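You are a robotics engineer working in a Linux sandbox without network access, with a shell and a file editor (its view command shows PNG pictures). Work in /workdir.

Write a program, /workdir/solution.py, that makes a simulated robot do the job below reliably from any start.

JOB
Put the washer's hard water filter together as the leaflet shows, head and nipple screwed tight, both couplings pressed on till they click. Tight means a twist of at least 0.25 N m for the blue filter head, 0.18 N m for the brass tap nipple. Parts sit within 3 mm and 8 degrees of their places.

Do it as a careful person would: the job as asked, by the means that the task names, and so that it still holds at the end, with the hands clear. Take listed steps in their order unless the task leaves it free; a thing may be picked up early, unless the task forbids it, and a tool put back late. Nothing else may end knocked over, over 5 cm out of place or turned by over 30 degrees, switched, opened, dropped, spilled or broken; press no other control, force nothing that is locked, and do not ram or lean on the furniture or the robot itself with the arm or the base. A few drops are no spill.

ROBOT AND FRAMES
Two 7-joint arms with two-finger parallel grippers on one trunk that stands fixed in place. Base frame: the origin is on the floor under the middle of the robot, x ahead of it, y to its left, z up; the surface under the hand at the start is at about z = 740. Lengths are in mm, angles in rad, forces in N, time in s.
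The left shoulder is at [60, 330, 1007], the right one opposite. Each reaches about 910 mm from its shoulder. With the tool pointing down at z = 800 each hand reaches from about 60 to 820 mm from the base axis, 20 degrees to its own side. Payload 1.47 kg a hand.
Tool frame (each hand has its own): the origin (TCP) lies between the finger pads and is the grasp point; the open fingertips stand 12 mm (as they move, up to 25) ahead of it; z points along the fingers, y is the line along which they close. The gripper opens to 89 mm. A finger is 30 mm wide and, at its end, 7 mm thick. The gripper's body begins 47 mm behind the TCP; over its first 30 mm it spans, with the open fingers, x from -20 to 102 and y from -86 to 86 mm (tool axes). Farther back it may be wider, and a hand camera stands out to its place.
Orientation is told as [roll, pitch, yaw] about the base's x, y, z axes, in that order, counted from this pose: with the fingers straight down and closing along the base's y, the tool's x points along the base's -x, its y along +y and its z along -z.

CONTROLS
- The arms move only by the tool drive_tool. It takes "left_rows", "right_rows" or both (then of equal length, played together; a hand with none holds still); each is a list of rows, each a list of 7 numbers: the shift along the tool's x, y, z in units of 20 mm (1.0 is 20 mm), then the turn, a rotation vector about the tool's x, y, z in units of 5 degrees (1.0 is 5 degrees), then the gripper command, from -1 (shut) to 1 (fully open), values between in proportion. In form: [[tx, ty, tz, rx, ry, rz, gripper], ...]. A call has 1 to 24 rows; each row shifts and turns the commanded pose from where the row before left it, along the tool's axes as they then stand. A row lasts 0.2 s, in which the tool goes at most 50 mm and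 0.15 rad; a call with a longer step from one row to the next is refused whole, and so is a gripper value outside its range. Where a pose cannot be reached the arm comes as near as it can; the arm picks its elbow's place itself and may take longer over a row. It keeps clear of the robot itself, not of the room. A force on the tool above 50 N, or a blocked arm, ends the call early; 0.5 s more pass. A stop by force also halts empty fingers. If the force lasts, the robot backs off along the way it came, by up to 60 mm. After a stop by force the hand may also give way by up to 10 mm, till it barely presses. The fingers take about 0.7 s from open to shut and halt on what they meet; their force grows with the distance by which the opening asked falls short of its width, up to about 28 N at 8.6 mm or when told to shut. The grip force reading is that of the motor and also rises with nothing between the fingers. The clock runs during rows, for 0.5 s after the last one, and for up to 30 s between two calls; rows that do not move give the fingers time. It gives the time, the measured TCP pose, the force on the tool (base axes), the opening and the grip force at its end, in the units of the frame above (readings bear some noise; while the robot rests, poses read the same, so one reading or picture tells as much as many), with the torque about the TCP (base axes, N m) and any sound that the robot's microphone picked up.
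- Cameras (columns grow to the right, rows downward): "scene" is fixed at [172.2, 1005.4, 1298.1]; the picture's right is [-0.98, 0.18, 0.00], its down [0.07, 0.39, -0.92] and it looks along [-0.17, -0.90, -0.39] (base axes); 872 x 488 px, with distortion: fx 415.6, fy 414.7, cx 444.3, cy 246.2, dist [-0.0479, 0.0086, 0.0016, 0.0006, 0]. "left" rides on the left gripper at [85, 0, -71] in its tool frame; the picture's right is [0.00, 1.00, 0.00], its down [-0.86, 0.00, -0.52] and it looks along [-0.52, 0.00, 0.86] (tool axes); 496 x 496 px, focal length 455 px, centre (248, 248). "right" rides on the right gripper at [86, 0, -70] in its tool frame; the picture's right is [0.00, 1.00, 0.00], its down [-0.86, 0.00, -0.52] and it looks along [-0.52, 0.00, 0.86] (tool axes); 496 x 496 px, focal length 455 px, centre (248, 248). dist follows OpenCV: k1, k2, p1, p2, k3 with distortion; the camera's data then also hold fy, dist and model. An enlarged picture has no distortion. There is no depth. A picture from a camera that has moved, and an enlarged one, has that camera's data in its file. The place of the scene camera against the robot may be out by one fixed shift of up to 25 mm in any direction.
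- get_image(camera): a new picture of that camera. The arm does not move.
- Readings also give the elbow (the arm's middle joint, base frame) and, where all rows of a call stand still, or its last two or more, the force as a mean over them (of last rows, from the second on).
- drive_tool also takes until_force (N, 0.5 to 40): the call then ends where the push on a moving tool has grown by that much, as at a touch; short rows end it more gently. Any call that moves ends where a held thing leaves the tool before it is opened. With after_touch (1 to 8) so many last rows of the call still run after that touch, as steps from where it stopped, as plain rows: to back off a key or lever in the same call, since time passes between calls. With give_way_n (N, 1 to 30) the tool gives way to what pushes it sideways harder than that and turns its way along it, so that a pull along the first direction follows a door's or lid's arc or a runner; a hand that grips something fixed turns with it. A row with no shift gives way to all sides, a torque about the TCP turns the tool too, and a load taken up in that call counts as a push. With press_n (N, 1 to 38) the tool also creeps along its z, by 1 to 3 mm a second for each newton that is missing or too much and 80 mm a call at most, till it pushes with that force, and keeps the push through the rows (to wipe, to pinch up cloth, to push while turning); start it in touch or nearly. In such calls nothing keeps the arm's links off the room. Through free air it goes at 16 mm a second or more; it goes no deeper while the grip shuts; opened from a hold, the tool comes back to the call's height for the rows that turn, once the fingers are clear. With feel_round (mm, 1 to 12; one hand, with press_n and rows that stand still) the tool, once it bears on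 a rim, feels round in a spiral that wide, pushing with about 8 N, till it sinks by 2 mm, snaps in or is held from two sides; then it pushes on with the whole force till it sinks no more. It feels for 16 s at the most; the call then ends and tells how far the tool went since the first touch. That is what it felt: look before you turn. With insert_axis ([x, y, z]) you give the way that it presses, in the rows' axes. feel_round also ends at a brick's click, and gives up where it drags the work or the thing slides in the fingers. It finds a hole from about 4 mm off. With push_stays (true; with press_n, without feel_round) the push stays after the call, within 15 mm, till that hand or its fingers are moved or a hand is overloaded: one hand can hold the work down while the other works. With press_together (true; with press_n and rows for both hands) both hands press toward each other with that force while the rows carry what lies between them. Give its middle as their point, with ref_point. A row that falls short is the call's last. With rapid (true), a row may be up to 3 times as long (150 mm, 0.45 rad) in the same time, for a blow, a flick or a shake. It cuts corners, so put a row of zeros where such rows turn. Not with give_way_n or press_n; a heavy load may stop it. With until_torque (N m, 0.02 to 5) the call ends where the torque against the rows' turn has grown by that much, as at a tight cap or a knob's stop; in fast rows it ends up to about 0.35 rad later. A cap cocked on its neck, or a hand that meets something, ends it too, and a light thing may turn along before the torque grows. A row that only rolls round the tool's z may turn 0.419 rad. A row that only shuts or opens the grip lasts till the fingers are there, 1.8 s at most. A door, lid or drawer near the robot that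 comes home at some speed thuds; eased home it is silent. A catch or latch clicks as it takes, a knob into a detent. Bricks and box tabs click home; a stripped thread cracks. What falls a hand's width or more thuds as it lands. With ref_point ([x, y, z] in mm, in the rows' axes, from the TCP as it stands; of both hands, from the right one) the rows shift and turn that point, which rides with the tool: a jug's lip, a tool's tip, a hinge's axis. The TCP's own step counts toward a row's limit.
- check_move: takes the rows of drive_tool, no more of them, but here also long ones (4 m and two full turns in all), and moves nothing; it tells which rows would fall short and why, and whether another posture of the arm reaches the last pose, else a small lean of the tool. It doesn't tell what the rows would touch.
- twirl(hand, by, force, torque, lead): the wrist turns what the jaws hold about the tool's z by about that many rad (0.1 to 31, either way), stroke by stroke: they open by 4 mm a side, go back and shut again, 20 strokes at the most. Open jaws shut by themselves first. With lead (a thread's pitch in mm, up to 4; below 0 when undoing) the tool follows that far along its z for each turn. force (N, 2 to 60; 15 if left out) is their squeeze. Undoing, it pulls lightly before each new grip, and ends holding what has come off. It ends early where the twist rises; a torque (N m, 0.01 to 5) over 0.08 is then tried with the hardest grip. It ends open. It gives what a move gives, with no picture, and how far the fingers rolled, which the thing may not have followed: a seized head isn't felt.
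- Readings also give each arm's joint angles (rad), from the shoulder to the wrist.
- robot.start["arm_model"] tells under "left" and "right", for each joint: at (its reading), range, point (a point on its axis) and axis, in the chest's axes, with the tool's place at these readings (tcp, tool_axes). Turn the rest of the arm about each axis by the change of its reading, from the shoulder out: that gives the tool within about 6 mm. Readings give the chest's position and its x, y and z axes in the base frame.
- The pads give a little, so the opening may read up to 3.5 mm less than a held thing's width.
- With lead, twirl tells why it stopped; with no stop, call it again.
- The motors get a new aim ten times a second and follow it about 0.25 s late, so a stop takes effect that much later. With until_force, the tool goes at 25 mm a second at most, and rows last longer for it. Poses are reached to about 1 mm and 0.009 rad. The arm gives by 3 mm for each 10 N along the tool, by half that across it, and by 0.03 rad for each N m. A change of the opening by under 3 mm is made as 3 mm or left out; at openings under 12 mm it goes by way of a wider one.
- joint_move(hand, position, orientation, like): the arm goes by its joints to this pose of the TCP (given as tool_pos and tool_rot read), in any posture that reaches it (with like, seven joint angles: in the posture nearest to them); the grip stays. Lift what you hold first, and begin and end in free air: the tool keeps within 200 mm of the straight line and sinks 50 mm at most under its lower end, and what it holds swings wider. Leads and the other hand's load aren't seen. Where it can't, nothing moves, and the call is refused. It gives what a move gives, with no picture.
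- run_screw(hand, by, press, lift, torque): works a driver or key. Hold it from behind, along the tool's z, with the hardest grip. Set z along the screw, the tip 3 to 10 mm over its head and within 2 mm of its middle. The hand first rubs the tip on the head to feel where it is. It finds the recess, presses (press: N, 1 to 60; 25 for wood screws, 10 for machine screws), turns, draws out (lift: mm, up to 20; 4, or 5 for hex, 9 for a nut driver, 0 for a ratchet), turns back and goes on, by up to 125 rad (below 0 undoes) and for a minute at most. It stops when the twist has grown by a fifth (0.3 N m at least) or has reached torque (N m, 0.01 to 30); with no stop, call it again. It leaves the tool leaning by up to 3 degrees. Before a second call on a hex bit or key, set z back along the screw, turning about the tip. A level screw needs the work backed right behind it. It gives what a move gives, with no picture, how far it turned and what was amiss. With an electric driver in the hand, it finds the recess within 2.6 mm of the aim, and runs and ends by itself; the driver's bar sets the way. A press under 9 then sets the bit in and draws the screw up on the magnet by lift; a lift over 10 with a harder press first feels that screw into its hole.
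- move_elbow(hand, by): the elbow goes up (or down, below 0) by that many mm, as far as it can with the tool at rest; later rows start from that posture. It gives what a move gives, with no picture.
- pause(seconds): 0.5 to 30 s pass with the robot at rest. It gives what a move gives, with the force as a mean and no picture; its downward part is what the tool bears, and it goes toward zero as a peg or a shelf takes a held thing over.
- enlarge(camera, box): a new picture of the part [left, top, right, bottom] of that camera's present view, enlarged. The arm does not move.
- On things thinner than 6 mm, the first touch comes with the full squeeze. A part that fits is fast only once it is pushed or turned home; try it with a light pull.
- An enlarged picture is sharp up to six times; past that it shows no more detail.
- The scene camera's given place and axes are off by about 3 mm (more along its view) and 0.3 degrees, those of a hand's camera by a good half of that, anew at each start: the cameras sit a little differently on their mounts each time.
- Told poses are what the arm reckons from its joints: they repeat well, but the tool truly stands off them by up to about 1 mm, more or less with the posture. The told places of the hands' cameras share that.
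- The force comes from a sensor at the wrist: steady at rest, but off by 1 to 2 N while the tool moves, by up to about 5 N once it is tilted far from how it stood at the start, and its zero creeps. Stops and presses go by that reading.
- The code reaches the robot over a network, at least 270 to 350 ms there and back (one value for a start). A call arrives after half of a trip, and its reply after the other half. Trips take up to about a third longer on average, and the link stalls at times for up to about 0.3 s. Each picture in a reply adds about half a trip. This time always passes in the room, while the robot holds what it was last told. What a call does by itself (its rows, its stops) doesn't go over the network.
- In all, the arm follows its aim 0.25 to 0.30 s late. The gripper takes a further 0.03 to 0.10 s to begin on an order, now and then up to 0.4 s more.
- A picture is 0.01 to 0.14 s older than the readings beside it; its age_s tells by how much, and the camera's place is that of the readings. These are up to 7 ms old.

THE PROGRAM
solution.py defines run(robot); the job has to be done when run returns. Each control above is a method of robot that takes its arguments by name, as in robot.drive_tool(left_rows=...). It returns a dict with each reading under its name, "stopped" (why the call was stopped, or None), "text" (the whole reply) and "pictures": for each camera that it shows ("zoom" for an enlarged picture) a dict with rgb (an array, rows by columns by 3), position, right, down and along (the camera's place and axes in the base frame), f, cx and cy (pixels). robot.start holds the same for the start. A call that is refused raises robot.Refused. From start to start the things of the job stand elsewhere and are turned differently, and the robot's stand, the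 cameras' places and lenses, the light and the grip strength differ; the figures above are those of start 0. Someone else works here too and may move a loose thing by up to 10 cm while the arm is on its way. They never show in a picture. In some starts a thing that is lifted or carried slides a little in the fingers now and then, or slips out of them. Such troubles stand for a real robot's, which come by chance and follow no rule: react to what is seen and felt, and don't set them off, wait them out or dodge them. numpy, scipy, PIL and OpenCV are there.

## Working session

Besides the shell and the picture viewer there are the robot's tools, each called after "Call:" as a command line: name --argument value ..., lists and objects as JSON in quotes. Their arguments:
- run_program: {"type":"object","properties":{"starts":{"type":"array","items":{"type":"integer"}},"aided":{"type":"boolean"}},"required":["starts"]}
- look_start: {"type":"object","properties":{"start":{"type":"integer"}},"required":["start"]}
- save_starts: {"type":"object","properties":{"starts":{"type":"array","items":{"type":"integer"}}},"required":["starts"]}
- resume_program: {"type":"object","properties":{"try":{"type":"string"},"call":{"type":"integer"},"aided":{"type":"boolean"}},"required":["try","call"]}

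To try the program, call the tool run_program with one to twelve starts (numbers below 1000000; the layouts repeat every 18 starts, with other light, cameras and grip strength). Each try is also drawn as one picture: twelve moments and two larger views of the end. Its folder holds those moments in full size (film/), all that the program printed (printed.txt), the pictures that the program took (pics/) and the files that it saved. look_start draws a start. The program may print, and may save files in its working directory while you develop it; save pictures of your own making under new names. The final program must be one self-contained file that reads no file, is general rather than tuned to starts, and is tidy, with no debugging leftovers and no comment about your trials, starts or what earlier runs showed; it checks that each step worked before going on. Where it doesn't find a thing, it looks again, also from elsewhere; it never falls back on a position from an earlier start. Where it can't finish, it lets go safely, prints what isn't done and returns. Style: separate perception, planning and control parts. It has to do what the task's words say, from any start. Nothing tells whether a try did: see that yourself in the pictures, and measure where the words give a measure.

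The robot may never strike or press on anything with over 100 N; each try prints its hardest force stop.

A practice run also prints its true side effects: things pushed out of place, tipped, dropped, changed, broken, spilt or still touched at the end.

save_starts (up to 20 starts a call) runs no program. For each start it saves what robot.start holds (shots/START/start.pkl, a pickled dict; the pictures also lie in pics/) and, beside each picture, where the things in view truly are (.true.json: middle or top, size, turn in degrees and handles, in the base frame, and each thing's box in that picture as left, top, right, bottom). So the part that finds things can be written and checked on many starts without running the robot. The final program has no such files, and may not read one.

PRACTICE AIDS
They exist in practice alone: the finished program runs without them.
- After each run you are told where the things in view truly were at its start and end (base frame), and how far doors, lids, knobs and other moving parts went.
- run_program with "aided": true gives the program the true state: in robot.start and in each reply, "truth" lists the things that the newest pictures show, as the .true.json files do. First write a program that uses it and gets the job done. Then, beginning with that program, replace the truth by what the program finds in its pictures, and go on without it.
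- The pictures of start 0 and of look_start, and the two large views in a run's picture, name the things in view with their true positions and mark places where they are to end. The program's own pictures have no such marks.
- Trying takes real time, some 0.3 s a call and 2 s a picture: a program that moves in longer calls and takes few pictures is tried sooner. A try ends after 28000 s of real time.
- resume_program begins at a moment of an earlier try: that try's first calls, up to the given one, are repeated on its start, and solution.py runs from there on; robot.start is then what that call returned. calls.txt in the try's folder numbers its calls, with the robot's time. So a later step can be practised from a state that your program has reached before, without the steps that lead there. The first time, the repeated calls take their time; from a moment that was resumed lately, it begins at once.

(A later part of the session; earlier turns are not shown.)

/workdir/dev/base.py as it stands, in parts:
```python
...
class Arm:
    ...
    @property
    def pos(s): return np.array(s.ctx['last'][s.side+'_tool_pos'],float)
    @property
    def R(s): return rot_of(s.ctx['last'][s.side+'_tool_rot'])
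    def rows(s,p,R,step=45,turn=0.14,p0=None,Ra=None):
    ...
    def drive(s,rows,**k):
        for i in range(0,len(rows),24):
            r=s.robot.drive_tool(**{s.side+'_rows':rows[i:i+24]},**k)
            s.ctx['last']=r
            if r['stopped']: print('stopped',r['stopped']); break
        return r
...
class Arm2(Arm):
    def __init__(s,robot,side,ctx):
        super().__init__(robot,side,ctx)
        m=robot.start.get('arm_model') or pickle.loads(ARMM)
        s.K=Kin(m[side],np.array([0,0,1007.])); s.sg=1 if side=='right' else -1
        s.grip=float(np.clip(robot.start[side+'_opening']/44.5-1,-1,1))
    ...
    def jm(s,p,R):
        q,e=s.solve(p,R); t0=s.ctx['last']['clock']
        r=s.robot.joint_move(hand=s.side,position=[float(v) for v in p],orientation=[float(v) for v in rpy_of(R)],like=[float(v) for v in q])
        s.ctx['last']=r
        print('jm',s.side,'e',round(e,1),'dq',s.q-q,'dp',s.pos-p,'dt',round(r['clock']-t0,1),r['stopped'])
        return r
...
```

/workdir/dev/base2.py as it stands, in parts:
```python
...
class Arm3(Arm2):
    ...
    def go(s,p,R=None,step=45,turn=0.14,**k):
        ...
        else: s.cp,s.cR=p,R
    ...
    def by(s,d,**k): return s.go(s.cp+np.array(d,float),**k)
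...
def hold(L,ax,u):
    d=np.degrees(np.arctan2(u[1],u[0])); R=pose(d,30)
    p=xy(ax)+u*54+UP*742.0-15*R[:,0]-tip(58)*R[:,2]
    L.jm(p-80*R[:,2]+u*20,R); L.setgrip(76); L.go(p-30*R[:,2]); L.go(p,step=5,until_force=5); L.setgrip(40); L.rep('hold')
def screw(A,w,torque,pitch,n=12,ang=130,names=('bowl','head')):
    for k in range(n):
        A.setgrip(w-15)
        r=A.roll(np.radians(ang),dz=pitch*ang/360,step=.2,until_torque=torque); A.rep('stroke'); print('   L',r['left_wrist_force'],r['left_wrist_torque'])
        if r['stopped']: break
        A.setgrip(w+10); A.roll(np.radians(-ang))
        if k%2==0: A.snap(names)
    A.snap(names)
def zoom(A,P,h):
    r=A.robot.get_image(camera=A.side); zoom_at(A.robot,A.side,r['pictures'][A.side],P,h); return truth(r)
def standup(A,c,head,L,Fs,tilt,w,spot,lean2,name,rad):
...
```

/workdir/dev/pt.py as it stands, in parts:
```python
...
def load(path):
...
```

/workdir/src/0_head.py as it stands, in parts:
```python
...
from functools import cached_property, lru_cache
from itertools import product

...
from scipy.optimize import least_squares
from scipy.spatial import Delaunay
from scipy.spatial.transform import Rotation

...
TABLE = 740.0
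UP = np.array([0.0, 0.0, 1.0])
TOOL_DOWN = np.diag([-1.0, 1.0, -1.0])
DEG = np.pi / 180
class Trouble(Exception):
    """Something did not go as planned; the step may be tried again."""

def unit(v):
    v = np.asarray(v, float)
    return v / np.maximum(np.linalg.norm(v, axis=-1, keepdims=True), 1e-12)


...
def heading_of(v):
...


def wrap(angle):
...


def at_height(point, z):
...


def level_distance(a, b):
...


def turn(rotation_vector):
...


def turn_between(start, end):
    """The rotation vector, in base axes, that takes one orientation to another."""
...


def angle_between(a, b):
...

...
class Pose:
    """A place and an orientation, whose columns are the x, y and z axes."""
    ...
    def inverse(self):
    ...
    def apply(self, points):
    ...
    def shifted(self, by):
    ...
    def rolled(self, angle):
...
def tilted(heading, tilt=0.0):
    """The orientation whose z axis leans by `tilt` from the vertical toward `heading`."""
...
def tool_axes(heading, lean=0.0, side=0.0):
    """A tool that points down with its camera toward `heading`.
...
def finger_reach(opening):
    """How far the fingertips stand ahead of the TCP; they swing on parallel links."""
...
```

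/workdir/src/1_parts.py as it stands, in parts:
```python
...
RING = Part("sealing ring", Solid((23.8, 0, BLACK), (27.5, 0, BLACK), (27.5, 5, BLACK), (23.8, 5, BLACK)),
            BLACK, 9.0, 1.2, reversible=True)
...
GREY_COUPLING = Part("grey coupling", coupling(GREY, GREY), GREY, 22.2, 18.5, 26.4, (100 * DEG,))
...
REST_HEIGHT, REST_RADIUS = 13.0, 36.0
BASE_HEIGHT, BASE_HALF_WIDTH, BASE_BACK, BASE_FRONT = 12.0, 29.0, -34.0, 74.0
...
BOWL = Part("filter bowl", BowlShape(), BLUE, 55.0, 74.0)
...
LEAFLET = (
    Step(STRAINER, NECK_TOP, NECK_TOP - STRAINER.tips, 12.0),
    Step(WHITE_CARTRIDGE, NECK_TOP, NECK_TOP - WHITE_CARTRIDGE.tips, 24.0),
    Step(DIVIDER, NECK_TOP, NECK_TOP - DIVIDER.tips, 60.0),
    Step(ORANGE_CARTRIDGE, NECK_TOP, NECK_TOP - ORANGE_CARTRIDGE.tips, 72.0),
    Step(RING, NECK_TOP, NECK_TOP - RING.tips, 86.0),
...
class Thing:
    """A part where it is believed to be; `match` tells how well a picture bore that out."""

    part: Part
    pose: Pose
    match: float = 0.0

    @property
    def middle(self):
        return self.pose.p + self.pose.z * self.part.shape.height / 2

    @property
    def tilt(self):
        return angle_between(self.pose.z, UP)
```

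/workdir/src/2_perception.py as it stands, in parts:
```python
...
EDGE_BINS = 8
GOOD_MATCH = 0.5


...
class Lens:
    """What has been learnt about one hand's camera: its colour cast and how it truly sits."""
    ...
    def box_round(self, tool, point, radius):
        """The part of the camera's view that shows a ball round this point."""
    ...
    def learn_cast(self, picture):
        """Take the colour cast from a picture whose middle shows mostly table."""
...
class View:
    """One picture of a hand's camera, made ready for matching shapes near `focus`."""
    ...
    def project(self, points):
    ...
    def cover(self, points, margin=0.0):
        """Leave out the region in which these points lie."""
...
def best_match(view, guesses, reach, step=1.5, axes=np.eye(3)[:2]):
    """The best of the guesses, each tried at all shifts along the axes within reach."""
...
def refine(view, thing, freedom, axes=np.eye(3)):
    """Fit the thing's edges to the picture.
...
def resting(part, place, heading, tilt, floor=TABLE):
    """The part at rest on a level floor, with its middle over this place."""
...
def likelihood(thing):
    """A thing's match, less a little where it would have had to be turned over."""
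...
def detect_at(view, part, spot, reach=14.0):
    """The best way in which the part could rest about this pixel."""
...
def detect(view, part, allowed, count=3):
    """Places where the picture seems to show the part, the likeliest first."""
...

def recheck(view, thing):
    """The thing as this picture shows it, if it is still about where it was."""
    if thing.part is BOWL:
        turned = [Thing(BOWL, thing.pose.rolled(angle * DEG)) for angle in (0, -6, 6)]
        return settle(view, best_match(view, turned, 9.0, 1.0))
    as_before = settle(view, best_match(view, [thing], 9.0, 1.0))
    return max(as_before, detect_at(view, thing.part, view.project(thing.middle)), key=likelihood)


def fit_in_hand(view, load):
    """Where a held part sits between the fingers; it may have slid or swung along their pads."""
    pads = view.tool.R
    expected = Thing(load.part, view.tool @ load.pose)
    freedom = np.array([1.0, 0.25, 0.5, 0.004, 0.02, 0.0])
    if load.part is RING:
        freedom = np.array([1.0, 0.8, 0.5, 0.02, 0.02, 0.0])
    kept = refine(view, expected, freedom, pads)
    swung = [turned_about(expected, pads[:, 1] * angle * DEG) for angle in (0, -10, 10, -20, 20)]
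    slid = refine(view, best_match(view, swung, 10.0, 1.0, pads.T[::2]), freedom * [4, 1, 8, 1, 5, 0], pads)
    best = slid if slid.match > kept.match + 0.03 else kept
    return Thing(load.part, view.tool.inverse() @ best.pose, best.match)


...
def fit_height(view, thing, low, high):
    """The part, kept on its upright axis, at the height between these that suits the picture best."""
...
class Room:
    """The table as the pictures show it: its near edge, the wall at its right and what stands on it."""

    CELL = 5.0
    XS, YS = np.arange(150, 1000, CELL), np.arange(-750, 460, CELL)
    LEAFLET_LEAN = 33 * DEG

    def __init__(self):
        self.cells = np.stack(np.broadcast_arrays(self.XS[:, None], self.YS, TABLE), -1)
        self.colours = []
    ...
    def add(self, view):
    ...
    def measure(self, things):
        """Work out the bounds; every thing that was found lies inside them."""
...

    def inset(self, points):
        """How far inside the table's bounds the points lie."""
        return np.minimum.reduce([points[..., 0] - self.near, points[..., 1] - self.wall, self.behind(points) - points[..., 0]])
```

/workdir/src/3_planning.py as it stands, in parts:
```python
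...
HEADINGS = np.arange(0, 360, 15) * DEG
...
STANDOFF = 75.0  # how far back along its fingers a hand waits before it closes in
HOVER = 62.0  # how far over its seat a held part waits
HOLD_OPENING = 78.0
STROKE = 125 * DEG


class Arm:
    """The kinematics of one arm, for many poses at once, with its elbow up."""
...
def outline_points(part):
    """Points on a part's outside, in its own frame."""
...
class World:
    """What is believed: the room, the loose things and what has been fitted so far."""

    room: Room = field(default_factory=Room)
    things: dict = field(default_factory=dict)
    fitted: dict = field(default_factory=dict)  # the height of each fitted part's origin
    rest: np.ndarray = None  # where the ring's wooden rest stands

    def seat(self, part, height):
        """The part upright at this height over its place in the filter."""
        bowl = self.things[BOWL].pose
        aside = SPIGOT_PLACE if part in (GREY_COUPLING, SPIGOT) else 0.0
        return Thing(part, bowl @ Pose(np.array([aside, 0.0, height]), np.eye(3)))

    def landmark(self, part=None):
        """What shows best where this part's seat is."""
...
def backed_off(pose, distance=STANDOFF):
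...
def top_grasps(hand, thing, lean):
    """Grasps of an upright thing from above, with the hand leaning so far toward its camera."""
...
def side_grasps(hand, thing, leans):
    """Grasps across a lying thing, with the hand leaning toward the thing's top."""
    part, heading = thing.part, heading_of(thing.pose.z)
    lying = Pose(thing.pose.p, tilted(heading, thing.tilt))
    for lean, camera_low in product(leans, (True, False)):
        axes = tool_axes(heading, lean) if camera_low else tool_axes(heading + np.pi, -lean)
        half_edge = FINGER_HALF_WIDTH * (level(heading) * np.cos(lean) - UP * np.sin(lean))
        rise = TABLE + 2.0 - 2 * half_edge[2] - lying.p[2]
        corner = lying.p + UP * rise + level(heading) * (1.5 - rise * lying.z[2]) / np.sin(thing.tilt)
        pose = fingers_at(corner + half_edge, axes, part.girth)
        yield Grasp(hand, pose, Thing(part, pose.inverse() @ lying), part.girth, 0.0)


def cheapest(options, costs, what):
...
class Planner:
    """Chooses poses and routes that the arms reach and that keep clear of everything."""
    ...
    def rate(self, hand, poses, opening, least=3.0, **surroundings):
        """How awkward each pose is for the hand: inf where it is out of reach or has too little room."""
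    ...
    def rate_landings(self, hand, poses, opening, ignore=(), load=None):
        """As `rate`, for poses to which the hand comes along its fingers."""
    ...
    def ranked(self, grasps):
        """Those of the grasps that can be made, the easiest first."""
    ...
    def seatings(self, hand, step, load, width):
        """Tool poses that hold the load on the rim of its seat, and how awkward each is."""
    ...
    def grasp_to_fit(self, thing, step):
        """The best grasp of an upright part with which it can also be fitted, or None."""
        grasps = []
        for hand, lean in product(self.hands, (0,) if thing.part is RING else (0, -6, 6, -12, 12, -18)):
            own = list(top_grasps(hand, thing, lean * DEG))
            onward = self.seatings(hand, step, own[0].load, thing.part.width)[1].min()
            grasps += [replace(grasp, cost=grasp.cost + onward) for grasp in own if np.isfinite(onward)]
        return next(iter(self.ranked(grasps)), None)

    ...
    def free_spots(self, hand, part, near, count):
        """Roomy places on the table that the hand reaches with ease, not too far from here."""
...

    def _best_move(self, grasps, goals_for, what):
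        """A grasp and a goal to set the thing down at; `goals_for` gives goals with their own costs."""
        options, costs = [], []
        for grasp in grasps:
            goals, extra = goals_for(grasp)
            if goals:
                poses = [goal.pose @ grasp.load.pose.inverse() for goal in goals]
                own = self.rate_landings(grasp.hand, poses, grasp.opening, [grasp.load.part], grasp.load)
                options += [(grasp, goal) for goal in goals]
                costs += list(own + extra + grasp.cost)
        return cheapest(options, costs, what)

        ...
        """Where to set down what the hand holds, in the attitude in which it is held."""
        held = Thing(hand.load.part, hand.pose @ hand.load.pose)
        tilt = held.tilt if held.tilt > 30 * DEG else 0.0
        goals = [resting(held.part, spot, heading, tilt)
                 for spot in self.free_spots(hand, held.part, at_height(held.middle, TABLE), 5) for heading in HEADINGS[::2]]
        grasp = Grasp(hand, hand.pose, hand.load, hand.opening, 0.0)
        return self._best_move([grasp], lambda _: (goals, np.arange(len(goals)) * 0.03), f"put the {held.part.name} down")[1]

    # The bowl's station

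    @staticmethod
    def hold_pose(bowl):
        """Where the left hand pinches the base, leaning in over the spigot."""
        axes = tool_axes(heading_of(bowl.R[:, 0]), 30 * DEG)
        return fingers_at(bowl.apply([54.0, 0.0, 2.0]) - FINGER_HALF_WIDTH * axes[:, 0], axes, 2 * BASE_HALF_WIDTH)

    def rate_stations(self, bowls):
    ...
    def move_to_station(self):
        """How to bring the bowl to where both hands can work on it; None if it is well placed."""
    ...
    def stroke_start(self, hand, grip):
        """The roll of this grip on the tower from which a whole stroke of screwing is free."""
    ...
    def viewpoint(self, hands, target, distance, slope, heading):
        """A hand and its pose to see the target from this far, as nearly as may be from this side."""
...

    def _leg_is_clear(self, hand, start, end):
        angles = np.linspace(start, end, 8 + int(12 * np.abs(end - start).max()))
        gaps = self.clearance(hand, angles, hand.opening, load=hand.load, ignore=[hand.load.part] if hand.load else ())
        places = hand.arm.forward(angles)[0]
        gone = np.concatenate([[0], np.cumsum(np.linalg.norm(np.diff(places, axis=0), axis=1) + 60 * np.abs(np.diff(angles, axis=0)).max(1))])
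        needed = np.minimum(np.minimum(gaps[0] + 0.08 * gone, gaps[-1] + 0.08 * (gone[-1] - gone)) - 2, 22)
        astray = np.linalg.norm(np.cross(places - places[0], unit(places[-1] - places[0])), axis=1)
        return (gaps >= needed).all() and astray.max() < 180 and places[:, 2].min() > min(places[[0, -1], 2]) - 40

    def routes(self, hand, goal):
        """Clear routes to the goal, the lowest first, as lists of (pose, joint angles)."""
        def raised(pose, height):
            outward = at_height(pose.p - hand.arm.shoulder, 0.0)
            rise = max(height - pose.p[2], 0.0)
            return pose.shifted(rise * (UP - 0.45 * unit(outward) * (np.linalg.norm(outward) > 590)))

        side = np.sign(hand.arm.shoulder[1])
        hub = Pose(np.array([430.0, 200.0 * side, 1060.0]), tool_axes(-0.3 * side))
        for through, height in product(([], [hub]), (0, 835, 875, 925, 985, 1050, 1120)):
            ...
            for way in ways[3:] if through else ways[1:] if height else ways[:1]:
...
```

```bash
cd /workdir && python3 - <<'EOF'
s=open('src/1_parts.py').read()
s=s.replace('''    @property
    def tilt(self):
        return angle_between(self.pose.z, UP)
''','''    @property
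    def tilt(self):
        return angle_between(self.pose.z, UP)

    @property
    def heading(self):
        """Where the top of a thing on the table leans to, or where the bowl's spigot is."""
        return heading_of(np.cross(self.pose.R[:, 1], UP))

''')
open('src/1_parts.py','w').write(s)
s=open('src/2_perception.py').read()
s=s.replace("    return max(as_before, detect_at(view, thing.part, view.project(thing.middle)), key=likelihood)","    afresh = detect_at(view, thing.part, view.project(thing.middle))\n    return afresh if likelihood(afresh) > likelihood(as_before) + 0.02 else as_before")
s=s.rstrip('\n')+'\n\n\n'
open('src/2_perception.py','w').write(s)

s=open('src/3_planning.py').read()
a=s.index('    def _best_move'); b=s.index('    # The bowl\'s station')
s=s[:a]+'''    def _landings(self, hand, load, opening, goals_for):
        goals, costs = goals_for(hand)
        poses = [goal.pose @ load.pose.inverse() for goal in goals]
        return goals, (costs + self.rate_landings(hand, poses, opening, [load.part], load) if goals else costs)

    def _best_move(self, grasps, goals_for, what):
        """The best of the grasps for reaching one of the goals, which `goals_for` lists with their costs."""
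        goals_for = lru_cache(goals_for)
        costs = [grasp.cost + self._landings(grasp.hand, grasp.load, grasp.opening, goals_for)[1].min(initial=np.inf)
                 for grasp in grasps]
        return cheapest(grasps, costs, what), goals_for

    def landing(self, hand, goals_for):
        """The best of the goals for what the hand holds, as it holds it."""
        return cheapest(*self._landings(hand, hand.load, hand.opening + 18, goals_for), f"put the {hand.load.part.name} down")

    def _resting_goals(self, hand, part, near, tilts):
        ways = list(product(enumerate(self.free_spots(hand, part, at_height(near, TABLE), 5)), HEADINGS[::2], tilts))
        return ([resting(part, spot, heading, tilt) for (_, spot), heading, tilt in ways],
                np.array([0.5 * rank + 8 * (tilt - tilts[0]) for (rank, _), _, tilt in ways]))

    def stand_up(self, thing):
        """How to take a lying thing and set it on its foot; let go a little aslant, it rights itself."""
        leans = np.arange(25, 61, 5) * DEG
        grasps = self.ranked([grasp for hand in self.hands for grasp in side_grasps(hand, thing, leans)])
        return self._best_move(grasps[:7], lambda hand: self._resting_goals(hand, thing.part, thing.middle, (6 * DEG, 14 * DEG)),
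                               f"stand the {thing.part.name} up")

    def shift(self, thing):
        """How to bring a thing, as it rests, to where there is more room to handle it."""
        lying = thing.tilt > 30 * DEG

        def goals_for(hand):
            goals, costs = self._resting_goals(hand, thing.part, MIDFIELD, (thing.tilt * lying,))
            if lying and goals:
                onward = [list(side_grasps(hand, goal, [50 * DEG]))[1] for goal in goals]
                costs = costs + self.rate_landings(hand, [g.pose for g in onward], onward[0].opening, [thing.part])
            return goals, costs

        if lying:
            grasps = [g for hand in self.hands for g in side_grasps(hand, thing, np.arange(-30, 31, 10) * DEG)]
        else:
            grasps = [g for hand in self.hands for lean in (0, -10, 10, -20) for g in top_grasps(hand, thing, lean * DEG)]
        return self._best_move(self.ranked(grasps)[:3], goals_for, f"shift the {thing.part.name}")

    def put_aside(self, hand):
        """Where to set down what the hand holds, in the attitude in which it is held."""
        held = Thing(hand.load.part, hand.pose @ hand.load.pose)
        tilts = (held.tilt,) if held.tilt > 30 * DEG else (0.0,)
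        return self.landing(hand, lambda _: self._resting_goals(hand, held.part, held.middle, tilts))

'''+s[b:]
s=s.replace("STROKE = 125 * DEG\n","STROKE = 125 * DEG\nMIDFIELD = np.array([470.0, -100.0, TABLE])\n")
s=s.replace("(0, -6, 6, -12, 12, -18)","(0, -6, 6, -12, 12, -18, 18)")
s=s.replace("    part, heading = thing.part, heading_of(thing.pose.z)\n","    part, heading = thing.part, thing.heading\n")
open('src/3_planning.py','w').write(s)
EOF
cat > src/4_control.py <<'EOF'
# =====================================================================================
# Control
# =====================================================================================

FULLY_OPEN = 89.0
TOUCH = 3.5  # N
PRESS = 34.0  # N


class Refusal(Trouble):
    """The robot would not make a move."""


class Link:
    """The line to the robot; it keeps the newest readings."""

    def __init__(self, robot):
        self.robot, self.reading = robot, robot.start

    def call(self, control, **arguments):
        try:
            reply = getattr(self.robot, control)(**arguments)
        except self.robot.Refused as refusal:
            raise Refusal(f"{control} was refused: {refusal}") from None
        if "left_tool_pos" in reply:
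            self.reading = reply
        return reply


class Hand:
    """One arm with its gripper and camera. `aim` is the commanded pose, `load` what it holds."""

    def __init__(self, link, side):
        self.link, self.side = link, side
        start = link.reading
        self.arm = Arm(start["arm_model"][side], Pose(np.array(start["chest position"], float), np.transpose(start["chest axes"])))
        self.lens = Lens(start["pictures"][side], self.pose)
        self.aim, self.asked = self.pose, min(self.opening, FULLY_OPEN)
        self.load = None
        self.steadying = False

    def _read(self, name):
        return np.array(self.link.reading[f"{self.side}_{name}"], float)

    @property
    def pose(self):
        return Pose(self._read("tool_pos"), Rotation.from_euler("xyz", self._read("tool_rot")).as_matrix() @ TOOL_DOWN)

    @property
    def opening(self):
        return float(self._read("opening"))

    @property
    def joints(self):
        return self._read("joint angles")

    @property
    def load_height(self):
        return float((self.pose @ self.load.pose).p[2] - TABLE)

    def twist(self, readings):
        """The mean torque about the vertical, at rest."""
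        total = 0.0
        for _ in range(readings):
            self.link.call("pause", seconds=0.5)
            total += self._read("wrist_torque")[2]
        return total / readings

    def view(self, focus, radius=None):
        """A picture: the whole view, or an enlargement of a ball round the focus."""
        if radius is None:
            picture = self.link.call("get_image", camera=self.side)["pictures"][self.side]
        else:
            box = self.lens.box_round(self.pose, focus, radius)
            picture = self.link.call("enlarge", camera=self.side, box=box)["pictures"]["zoom"]
        if self.lens.cast is None:
            self.lens.learn_cast(picture)
        return View(picture, self.lens, self.opening, focus)

    def _check_load(self):
        if self.load and self.opening < self.asked + 1.5:
            raise Trouble(f"the {self.load.part.name} has slipped")

    def follow(self, poses, **guards):
        """Go through the poses, one row each; return the robot's replies."""
        replies = []
        for first in range(0, len(poses), 24):
            batch = poses[first:first + 24]
            steps = [start.inverse() @ end for start, end in zip([self.aim, *batch], batch)]
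            rows = [[*map(float, step.p / 20), *map(float, turn_between(np.eye(3), step.R) / (5 * DEG)),
                     float(2 * self.asked / FULLY_OPEN - 1)] for step in steps]
            replies.append(self.link.call("drive_tool", **{f"{self.side}_rows": rows}, **guards))
            strayed = np.linalg.norm(self.pose.p - batch[-1].p) > 3 and "until_force" not in guards
            self.aim = self.pose if replies[-1]["stopped"] or strayed else batch[-1]
            self._check_load()
            if replies[-1]["stopped"]:
                break
        return replies

    @staticmethod
    def line(start, goal, step):
        rotation = turn_between(start.R, goal.R)
        count = int(max(np.linalg.norm(goal.p - start.p) / step, np.linalg.norm(rotation) / 0.14)) + 1
        return [Pose(start.p + k * (goal.p - start.p), turn(k * rotation) @ start.R) for k in np.arange(1, count + 1) / count]

    def slide(self, goal, step=20.0):
        """Go straight to the goal, through free air."""
        stopped = self.follow(self.line(self.aim, goal, step))[-1]["stopped"]
        if stopped:
            raise Trouble(stopped)

    def feel(self, goal, slow=10.0, force=TOUCH):
        """Go straight toward the goal, the last stretch slowly; tell whether something was touched."""
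        way = goal.p - self.aim.p
        brink = goal.shifted(-unit(way) * slow)
        quick = self.line(self.aim, brink, 10.0) if np.linalg.norm(way) > slow + 2 else []
        poses = quick + self.line(brink if quick else self.aim, goal, 1.3)
        return bool(self.follow(poses, until_force=force)[-1]["stopped"])

    def trim(self, goal):
        """Go to the goal and take up what the arm falls short of it by."""
        self.slide(goal)
        short = goal.p - self.pose.p
        if np.linalg.norm(short[:2]) > 0.25:
            self.slide(self.aim.shifted(short))

    def swing(self, goal, angles):
        """Go to the goal by the joints."""
        reply = self.link.call("joint_move", hand=self.side, position=goal.p.tolist(), like=angles.tolist(),
                               orientation=Rotation.from_matrix(goal.R @ TOOL_DOWN).as_euler("xyz").tolist())
        self.aim = self.pose if reply["stopped"] else goal
        self._check_load()
        if reply["stopped"]:
            raise Trouble(reply["stopped"])

    def open_to(self, width):
        if abs(width - self.asked) > 1:
            self.asked = float(np.clip(width, 0, FULLY_OPEN))
            self.follow([self.aim])

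    def close_on(self, width):
        """Squeeze something this wide; tell whether it is there."""
        self.open_to(max(width - 11, 4.5))
        return max(width - 4.5, self.asked + 1.5) < self.opening < width + 3.5

    def let_go(self, width):
        self.load = None
        self.open_to(width)


class Mover:
    """Takes the hands about the room."""

    def __init__(self, planner):
        self.planner, self.hands = planner, planner.hands

    def _go(self, hand, goal):
        if np.linalg.norm(goal.p - hand.pose.p) < 2 and np.linalg.norm(turn_between(hand.pose.R, goal.R)) < 0.03:
            return
        for route in islice(self.planner.routes(hand, goal), 6):
            try:
                for pose, angles in route:
                    hand.swing(pose, angles)
                return
            except Refusal:
                continue
        raise Trouble(f"no clear way for the {hand.side} hand")

    def park(self, hand):
        side = np.sign(hand.arm.shoulder[1])
        self._go(hand, Pose(np.array([280.0, 365.0 * side, 1080.0]), tool_axes(-side * 80 * DEG)))

    def travel(self, hand, goal):
        for other in self.hands:
            if other is not hand and not other.steadying:
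                self.park(other)
        self._go(hand, goal)


class Scout:
    """Points the cameras at things and keeps the world up to date with what they show."""

    SURVEY = ((500, 130, 185), (480, -130, 175), (440, -410, 150), (660, -300, 165))

    def __init__(self, world, mover):
        self.world, self.mover, self.hands = world, mover, mover.hands

    def _view_from(self, target, distance, slope, heading):
        hands = self.hands[:1] if target[1] > 60 else self.hands[1:]
        hand, pose = self.mover.planner.viewpoint(hands, target, distance, slope, heading)
        hand.open_to(FULLY_OPEN)
        self.mover.travel(hand, pose)
        return hand, hand.view(target)

    def _recognise(self, hand, view, wanted):
        """Look closely at each spot that might be a wanted part, and keep the best sighting of each."""
        things = self.world.things

        def vacant(place):
            taken = (thing.middle for thing in things.values() if thing.match > 0.62 or thing.part not in wanted)
            return self.world.room.holds(place) and all(level_distance(place, other) > 28 for other in taken)

        guesses = sorted((guess for part in wanted for guess in detect(view, part, vacant)), key=likelihood, reverse=True)
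        visited = []
        for guess in guesses:
            needed = things[guess.part].match - 0.1 if guess.part in things else 0.3
            if guess.match < needed or not vacant(guess.middle) or any(level_distance(guess.middle, v) < 20 for v in visited):
                continue
            visited.append(guess.middle)
            best = identify(hand.view(guess.middle, 95 if guess.part is BOWL else 48), guess)
            if best.part in wanted and best.match > (things[best.part].match if best.part in things else GOOD_MATCH):
                things[best.part] = best

    def survey(self):
        """Look over the whole table."""
        for x, y, heading in self.SURVEY:
            hand, view = self._view_from(np.array([x, y, TABLE]), 560, 66 * DEG, heading * DEG)
            self.world.room.add(view)
            self._recognise(hand, view, [BOWL] + [step.part for step in LEAFLET])
        if not self.world.things:
            raise Trouble("none of the parts is to be seen")
        self.world.room.measure(self.world.things.values())

    def locate(self, part):
        """The part; if its place isn't known, it is looked for where it was and then everywhere."""
        lookouts = [(self.world.last_seen[part], 400, 70, 180)] if part in self.world.last_seen else []
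        lookouts += [((x, y), 560, 66, heading) for x, y, heading in self.SURVEY]
        lookouts += [((x, y), 430, 60, 180 - np.sign(y) * 60) for x in (380, 620) for y in (-380, -130, 130)]
        for place, distance, slope, heading in lookouts:
            if part in self.world.things:
                break
            try:
                self._recognise(*self._view_from(at_height(place, TABLE), distance, slope * DEG, heading * DEG), [part])
            except Trouble:
                continue
        if part not in self.world.things:
            raise Trouble(f"the {part.name} is nowhere to be seen")
        return self.world.things[part]

    def _view_past_load(self, hand, focus, radius):
        view = hand.view(focus, radius)
        if hand.load:
            view.cover((view.tool @ hand.load.pose).apply(outline_points(hand.load.part)), 1.5)
        return view

    def confirm(self, hand, part):
        """Look at a part from where the hand is; it has to be about where it was."""
        thing = self.world.things[part]
        focus, radius = (thing.pose.apply([15, 0, 35]), 85) if part is BOWL else (thing.middle, part.shape.radius + 28)
        seen = recheck(self._view_past_load(hand, focus, radius), thing)
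        if seen.match < (FAIR_MATCH if level_distance(seen.middle, thing.middle) < 5 else GOOD_MATCH):
            self.world.forget(part)
            raise Trouble(f"the {part.name} is not where it was")
        self.world.things[part] = seen
        return seen

    def sight_landmark(self, hand, part=None):
        """Measure where the seat for this part is, and put the bowl there."""
        for again in (False, True):
            if again or part is GREY_COUPLING:
                self.confirm(hand, BOWL)
            landmark = self.world.landmark(part)
            view = self._view_past_load(hand, landmark.middle, landmark.part.shape.radius + 14)
            seen = fit_landmark(view, landmark)
            if seen.match > FAIR_MATCH:
                bowl = self.world.things[BOWL]
                self.world.things[BOWL] = replace(bowl, pose=bowl.pose.shifted(at_height(seen.pose.p - landmark.pose.p, 0)))
                return view, seen
        raise Trouble(f"the {landmark.part.name} does not show clearly")

    def sight_load(self, hand):
        """Measure how the held part sits between the fingers."""
        held = Thing(hand.load.part, hand.pose @ hand.load.pose)
        seen = fit_in_hand(hand.view(held.middle, held.part.shape.radius + 20), hand.load)
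        if seen.match < POOR_MATCH:
            raise Trouble(f"the {held.part.name} does not show clearly in the hand")
        hand.load = seen

    def calibrate(self, hand):
        """Learn how the hand's camera truly sits, from opposite views of the top of the filter."""
        if hand.lens.calibrated:
            return
        landmark = self.world.landmark()
        top = landmark.pose.p + UP * (landmark.part.shape.height + 16)
        hand.open_to(FULLY_OPEN)
        sightings = []
        for pose in self.mover.planner.opposite_views(hand, top):
            self.mover.travel(hand, pose)
            if not sightings:
                self.confirm(hand, BOWL)
            view, seen = self.sight_landmark(hand)
            sightings.append((view, seen.middle))
        hand.lens.calibrate(sightings)
        if not hand.lens.calibrated:
            raise Trouble("the views of the bowl do not agree")

    def sight_seated(self, hand, step):
        """The part as it sits on its seat, seen from where the hand is; None if it isn't there."""
        self.sight_landmark(hand, step.part)
        seat = self.world.seat(step.part, (step.home + step.mouth) / 2)
        view = hand.view(seat.middle, (step.mouth - step.home + step.part.shape.height) / 3 + step.part.shape.radius + 8)
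        seen = fit_height(view, seat, step.home - 3, step.mouth + 4)
        return seen if seen.match > POOR_MATCH else None


class Worker:
    """Handles the parts: takes, sets down, seats, screws and presses them."""

    SEARCH = ((0, 0), (0, 0), (0.9, 0), (-0.9, 0), (0, 0.9), (0, -0.9))

    def __init__(self, world, mover, scout):
        self.world, self.mover, self.scout, self.planner = world, mover, scout, mover.planner
        self.left, self.right = mover.hands

    @staticmethod
    def _close_in(hand, pose, width, what):
        """From the standoff, come in along the fingers and squeeze."""
        hand.slide(backed_off(pose, STANDOFF - 15))
        if hand.feel(pose, 5.0, 5.0) and np.linalg.norm(hand.pose.p - pose.p) > 2:
            raise Trouble(f"the fingers met something on their way to the {what}")
        if not hand.close_on(width):
            raise Trouble(f"the fingers missed the {what}")

    def take(self, grasp):
        """Make the grasp, after a close look, and lift the thing a little."""
        hand, part = grasp.hand, grasp.load.part
        believed = self.world.things[part]
        hand.open_to(min(hand.asked, grasp.opening))
        self.mover.travel(hand, backed_off(grasp.pose))
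        hand.open_to(grasp.opening)
        seen = self.scout.confirm(hand, part)
        swivel = wrap(seen.heading - believed.heading)
        if np.linalg.norm(seen.middle - believed.middle) > 9 or max(abs(swivel), abs(seen.tilt - believed.tilt)) > 10 * DEG:
            raise Replan
        correction = Pose(at_height(seen.middle, believed.middle[2]), tilted(swivel)) @ Pose(-believed.middle, np.eye(3))
        pose = correction @ grasp.pose
        self._close_in(hand, pose, grasp.width, part.name)
        if part is RING and seen.pose.p[2] > TABLE + REST_HEIGHT / 2 and self.world.rest is None:
            self.world.rest = seen.middle
        hand.load = grasp.load
        if part is not BOWL:
            self.world.forget(part)
        hand.slide(hand.aim.shifted(UP * 28), 10.0)

    def set_down(self, hand, goal):
        pose = goal.pose @ hand.load.pose.inverse()
        self.mover.travel(hand, pose.shifted(UP * 28))
        hand.feel(pose.shifted(-UP * 6), 12.0)
        part, width = hand.load.part, hand.opening
        self.world.things[part] = goal if goal.tilt > 30 * DEG or part is BOWL else resting(part, goal.pose.p, 0.0, 0.0)
        hand.let_go(width + (10 if part is RING else 18))
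        hand.slide(backed_off(hand.aim), 12.0)

    def move(self, grasp, goals_for):
        """Take a thing and set it down at the best of the goals."""
        self.take(grasp)
        if grasp.load.part is not BOWL:
            self.scout.sight_load(grasp.hand)
        self.set_down(grasp.hand, self.planner.landing(grasp.hand, goals_for))

    def _line_up(self, hand, step):
        """Wait over the seat, measure seat and load, and give the pose that puts one on the other."""
        def over_mouth():
            axis = hand.pose.R @ hand.load.pose.z
            axes = turn(np.cross(axis, UP) / np.sinc(angle_between(axis, UP) / np.pi)) @ hand.pose.R
            return Pose(self.world.seat(step.part, step.mouth).pose.p - axes @ hand.load.pose.p, axes)

        poses, costs = self.planner.seatings(hand, step, hand.load, hand.opening)
        costs += [0.3 * np.linalg.norm(turn_between(hand.pose.R, pose.R)) for pose in poses]
        self.mover.travel(hand, cheapest(poses, costs, f"fit the {step.part.name}").shifted(HOVER * UP))
        self.scout.sight_landmark(hand, step.part)
        self.scout.sight_load(hand)
        if angle_between(hand.pose.R @ hand.load.pose.z, UP) > 8 * DEG:
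            return None
        return over_mouth()

    def seat(self, hand, step):
        """Lower the held part into its seat, press it home if it is a coupling, and let go."""
        depth = step.mouth - step.lodged
        for offset in self.SEARCH:
            mouth = self._line_up(hand, step)
            if mouth is None:
                continue
            hand.trim(mouth.shifted(mouth.R[:, :2] @ offset + 6 * UP))
            hand.feel(hand.aim.shifted(-UP * (6 + depth + 1.5)), 99.0)
            if hand.load_height < step.lodged + min(depth / 2, 2.0) or step.part is RING:
                break
            hand.slide(hand.aim.shifted(UP * (HOVER + step.mouth - hand.load_height)))
        else:
            raise Trouble(f"the {step.part.name} does not go into its seat")
        if step.clicks:
            self._press_home(hand, step)
        elif not step.pitch:
            hand.slide(hand.pose.shifted(0.4 * UP))
        self.world.fitted[step.part] = step.lodged if step.pitch else step.home
        hand.let_go(hand.opening + (8 if step.part is RING else 12))
        hand.slide(backed_off(hand.aim), 12.0)
        hand.open_to(70)

    def _press_home(self, hand, step):
        goal = hand.aim.shifted(-UP * (hand.load_height - step.home + 14))
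        replies = hand.follow(hand.line(hand.aim, goal, 1.2), until_force=PRESS)
        hand.slide(hand.pose)
        if any("click" in reply["text"] for reply in replies):
            self.world.clicked.add(step.part)

    def steady_bowl(self):
        """Pinch the base with the left hand."""
        hand = self.left
        pose = self.planner.hold_pose(self.world.things[BOWL].pose)
        if not np.isfinite(self.planner.rate_landings(hand, [pose], HOLD_OPENING, [BOWL])[0]):
            raise Trouble("no way to hold the base")
        hand.open_to(HOLD_OPENING)
        self.mover.travel(hand, backed_off(pose))
        self._close_in(hand, self.planner.hold_pose(self.scout.confirm(hand, BOWL).pose), 2 * BASE_HALF_WIDTH, "base")
        hand.steadying = True

    def free_bowl(self):
        self.left.open_to(HOLD_OPENING)
        self.left.steadying = False
        self.left.slide(backed_off(self.left.aim), 12.0)

    def screw(self, step):
        """Turn the part down its thread, stroke by stroke, and tighten it."""
        hand, part = self.right, step.part

        def grip_point():
            return self.world.seat(part, self.world.fitted[part] + part.tips + finger_reach(part.width)).pose.p

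        hand.open_to(part.width + 12)
        start = self.planner.stroke_start(hand, grip_point())
        self.mover.travel(hand, backed_off(start))
        self.scout.sight_landmark(hand)
        self._close_in(hand, Pose(grip_point(), start.R), part.width, part.name)
        feed = step.pitch * STROKE / (2 * np.pi)
        for _ in range(int((step.lodged - step.home) / feed) + 8):
            first = hand.aim
            sink = min(feed, self.world.fitted[part] - step.home)
            stroke = [first.rolled(k * STROKE).shifted(-k * sink * UP) for k in np.arange(1, 19) / 18]
            tight = hand.follow(stroke, until_torque=0.6 * step.twist)[-1]["stopped"] and self._tighten(hand, step)
            self.world.fitted[part] = max(self.world.fitted[part] - (first.p[2] - hand.aim.p[2]), step.home)
            hand.open_to(part.width + 12)
            if tight:
                hand.slide(backed_off(Pose(hand.aim.p, start.R)), 12.0)
                return
            hand.slide(Pose(grip_point(), start.R))
            if not hand.close_on(part.width):
                raise Trouble(f"the fingers missed the {part.name}")
        raise Trouble(f"the {part.name} does not get tight")

    @staticmethod
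    def _tighten(hand, step):
        """Turn on in small steps until the twist is there; False if it doesn't build up."""
        for _ in range(16):
            twist = hand.twist(2)
            if twist > step.twist - 0.04 and (twist + 2 * hand.twist(4)) / 3 > step.twist - 0.02:
                return True
            hand.slide(hand.aim.rolled(np.clip(12 * (step.twist - twist), 1.0, 3.0) * DEG))
        return False

    def make_safe(self):
        """After a mishap: get the hands away from things, and put down what they hold."""
        for hand in (self.right, self.left):
            if hand.load:
                load, hand.load = hand.load, None
                self.world.last_seen[load.part] = hand.pose.p
                if hand.opening < hand.asked + 1.5:
                    hand.open_to(0)
                if hand.opening > 3:
                    hand.load = load
                elif load.part is BOWL:
                    self.world.forget(BOWL)
            elif hand.asked < hand.opening - 1.5:
                hand.open_to(hand.opening + 12)
            hand.steadying = False
            if hand.pose.p[2] < TABLE + 220:
                hand.feel(backed_off(hand.aim, 55), 0.0, 15.0)
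            if hand.load:
                self.set_down(hand, self.planner.put_aside(hand))


EOF
cat > src/5_job.py <<'EOF'
# =====================================================================================
# The job
# =====================================================================================


class Job:
    """Works through the leaflet, checking each step and trying it again if need be."""

    TRIES = 9

    def __init__(self, robot):
        link = Link(robot)
        self.world = World()
        self.planner = Planner(self.world, (Hand(link, "left"), Hand(link, "right")))
        self.mover = Mover(self.planner)
        self.scout = Scout(self.world, self.mover)
        self.worker = Worker(self.world, self.mover, self.scout)
        self.done = []

    def persist(self, action, *arguments):
        """Do something, making things safe and starting it anew after each mishap."""
        for _ in range(self.TRIES):
            try:
                return action(*arguments)
            except Replan:
                continue
            except Trouble as trouble:
                print(f"Trying again: {trouble}.")
                self.tidy(self.worker.make_safe)
        raise Trouble("too many tries")

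    @staticmethod
    def tidy(action, *arguments):
        try:
            action(*arguments)
        except Trouble as trouble:
            print(f"While clearing up: {trouble}.")

    def station_bowl(self):
        """See to it that the bowl stands where both hands can work on it."""
        bowl = self.scout.locate(BOWL)
        if self.world.station is None or level_distance(bowl.pose.p, self.world.station) > 15:
            move = self.planner.move_to_station()
            if move:
                self.worker.move(*move)
            self.world.station = self.world.things[BOWL].pose.p

    def fetch(self, step):
        """Get the part into a hand, upright; stand it up or shift it first if it needs that."""
        for _ in range(4):
            thing = self.scout.locate(step.part)
            if thing.tilt < 30 * DEG:
                grasp = self.planner.grasp_to_fit(thing, step)
                if grasp:
                    self.scout.calibrate(grasp.hand)
                    self.worker.take(grasp)
                    return grasp.hand
                move = self.planner.shift(thing)
            else:
                try:
                    move = self.planner.stand_up(thing)
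                except Trouble:
                    move = self.planner.shift(thing)
            self.worker.move(*move)
        raise Trouble(f"the {step.part.name} does not stay upright")

    def check(self, hand, step, highest):
        """See that the part sits on its seat, no higher than this."""
        seen = self.scout.sight_seated(hand, step)
        if seen is None:
            del self.world.fitted[step.part]
            self.world.last_seen[step.part] = self.world.things[BOWL].pose.p
            raise Trouble(f"the {step.part.name} is not on its seat")
        self.world.fitted[step.part] = height = seen.pose.p[2] - TABLE
        if height > highest:
            raise Trouble(f"the {step.part.name} sits {height - step.home:.0f} mm too high")

    def fit(self, step):
        if step.part not in self.world.fitted:
            self.station_bowl()
            self.scout.calibrate(self.worker.right)
            hand = self.fetch(step)
            self.worker.seat(hand, step)
            self.check(hand, step, (step.lodged if step.pitch else step.home) + 2.5)
        if step.pitch:
            self.worker.steady_bowl()
            self.worker.screw(step)
            self.check(self.worker.right, step, step.home + 2.5)
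            self.worker.free_bowl()

    def run(self):
        try:
            self.persist(self.scout.survey)
            for step in LEAFLET:
                self.persist(self.fit, step)
                self.done.append(step)
        except Trouble as trouble:
            print(f"Giving up: {trouble}.")
        for hand in self.planner.hands:
            self.tidy(self.mover.park, hand)
        undone = [step.part.name for step in LEAFLET if step not in self.done]
        print(f"Not fitted: {', '.join(undone)}." if undone else "The filter is put together.")


def run(robot):
    Job(robot).run()
EOF
python3 - <<'EOF'
s=open('src/0_head.py').read()
s=s.replace("from itertools import product","from itertools import islice, product").replace("from scipy.spatial import Delaunay\n","")
s=s.replace('''def unit(v):''','''class Replan(Trouble):
    """A close look showed a thing otherwise than it was planned for."""


def unit(v):''')
open('src/0_head.py','w').write(s)
s=open('src/2_perception.py').read()
s=s.replace("GOOD_MATCH = 0.5\n","GOOD_MATCH, FAIR_MATCH, POOR_MATCH = 0.5, 0.35, 0.2\n")
s=s.replace('''def recheck(view, thing):''','''def identify(view, guess):
    """Which part an enlarged view shows where this one was guessed."""
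    spot = view.project(guess.middle)
    rivals = [recheck(view, guess)]
    if guess.part is not BOWL:
        rivals += [detect_at(view, step.part, spot) for step in LEAFLET if step.part is not guess.part]
    return max(rivals, key=likelihood)


def recheck(view, thing):''')
s=s.replace('''def fit_in_hand(view, load):''','''def fit_landmark(view, landmark):
    """Where an upright part of the filter is, at its known height."""
    return refine(view, best_match(view, [landmark], 5.0, 0.7), np.array([3.0, 3.0, 0, 0, 0, 0]))


def fit_in_hand(view, load):''')
s=s.replace('''    def inset(self, points):''','''    def holds(self, point):
        return self.inset(point) > -60 * (self.near == self.XS[0]) - 5 and point[0] < 830 and point[1] < 400

    def inset(self, points):''')
open('src/2_perception.py','w').write(s)
s=open('src/3_planning.py').read()
s=s.replace('''    rest: np.ndarray = None  # where the ring's wooden rest stands
''','''    clicked: set = field(default_factory=set)
    last_seen: dict = field(default_factory=dict)
    rest: np.ndarray = None  # where the ring's wooden rest stands
    station: np.ndarray = None  # where the bowl was found to be well placed

    def forget(self, part):
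        self.last_seen[part] = self.things.pop(part).middle
''')
s=s.replace('''    def _leg_is_clear(''','''    def opposite_views(self, hand, point):
        """Four poses over a point: from two opposite sides, each near and far."""
        rounds = [[Pose(point + UP * height, tool_axes(heading + side)) for side, height in
                   ((0, 110), (0, 35), (np.pi, 35), (np.pi, 110))] for heading in HEADINGS]
        costs = self.rate(hand, sum(rounds, []), hand.opening, 10.0, alone=True).reshape(-1, 4).sum(1)
        return cheapest(rounds, costs, "look at the bowl from both sides")

    def _leg_is_clear(''')
open('src/3_planning.py','w').write(s)
EOF
python3 - <<'EOF'
import pickle
d=pickle.load(open('/workdir/shots/3/start.pkl','rb'))
print({k:(type(v).__name__ if k in('pictures','arm_model','text') else v) for k,v in d.items()})
EOF
```

```text
{'stopped': None, 'text': 'str', 'clock': 0.0, 'left_tool_pos': [450.7, 106.0, 1048.3], 'left_tool_rot': [0.0, 0.0, 0.0], 'left_wrist_force': [0.0, 0.0, 0.0], 'left_wrist_torque': [0.0, 0.0, 0.0], 'left_opening': 88.8, 'left_gripper_force': 0.1, 'left_joint angles': [0.478, -0.099, 0.04, 1.918, 0.003, 1.323, -2.623], 'left_elbow': [80.1, 316.9, 1304.1], 'right_tool_pos': [383.1, -259.9, 1060.6], 'right_tool_rot': [0.0, 0.0, 0.0], 'right_wrist_force': [0.0, 0.0, 0.0], 'right_wrist_torque': [0.0, 0.0, 0.0], 'right_opening': 88.8, 'right_gripper_force': 0.0, 'right_joint angles': [-1.011, -0.876, 0.794, 2.201, 0.579, 1.63, 2.747], 'right_elbow': [-15.0, -139.0, 1222.9], 'chest position': [0.1, -0.1, 1007.0], 'chest axes': [[1.0, -0.0002, 0.0], [0.0002, 1.0, 0.0], [0.0, 0.0, 1.0]], 'head pan, tilt': [-0.035, 0.972], 'pictures': 'dict', 'arm_model': 'dict'}
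```

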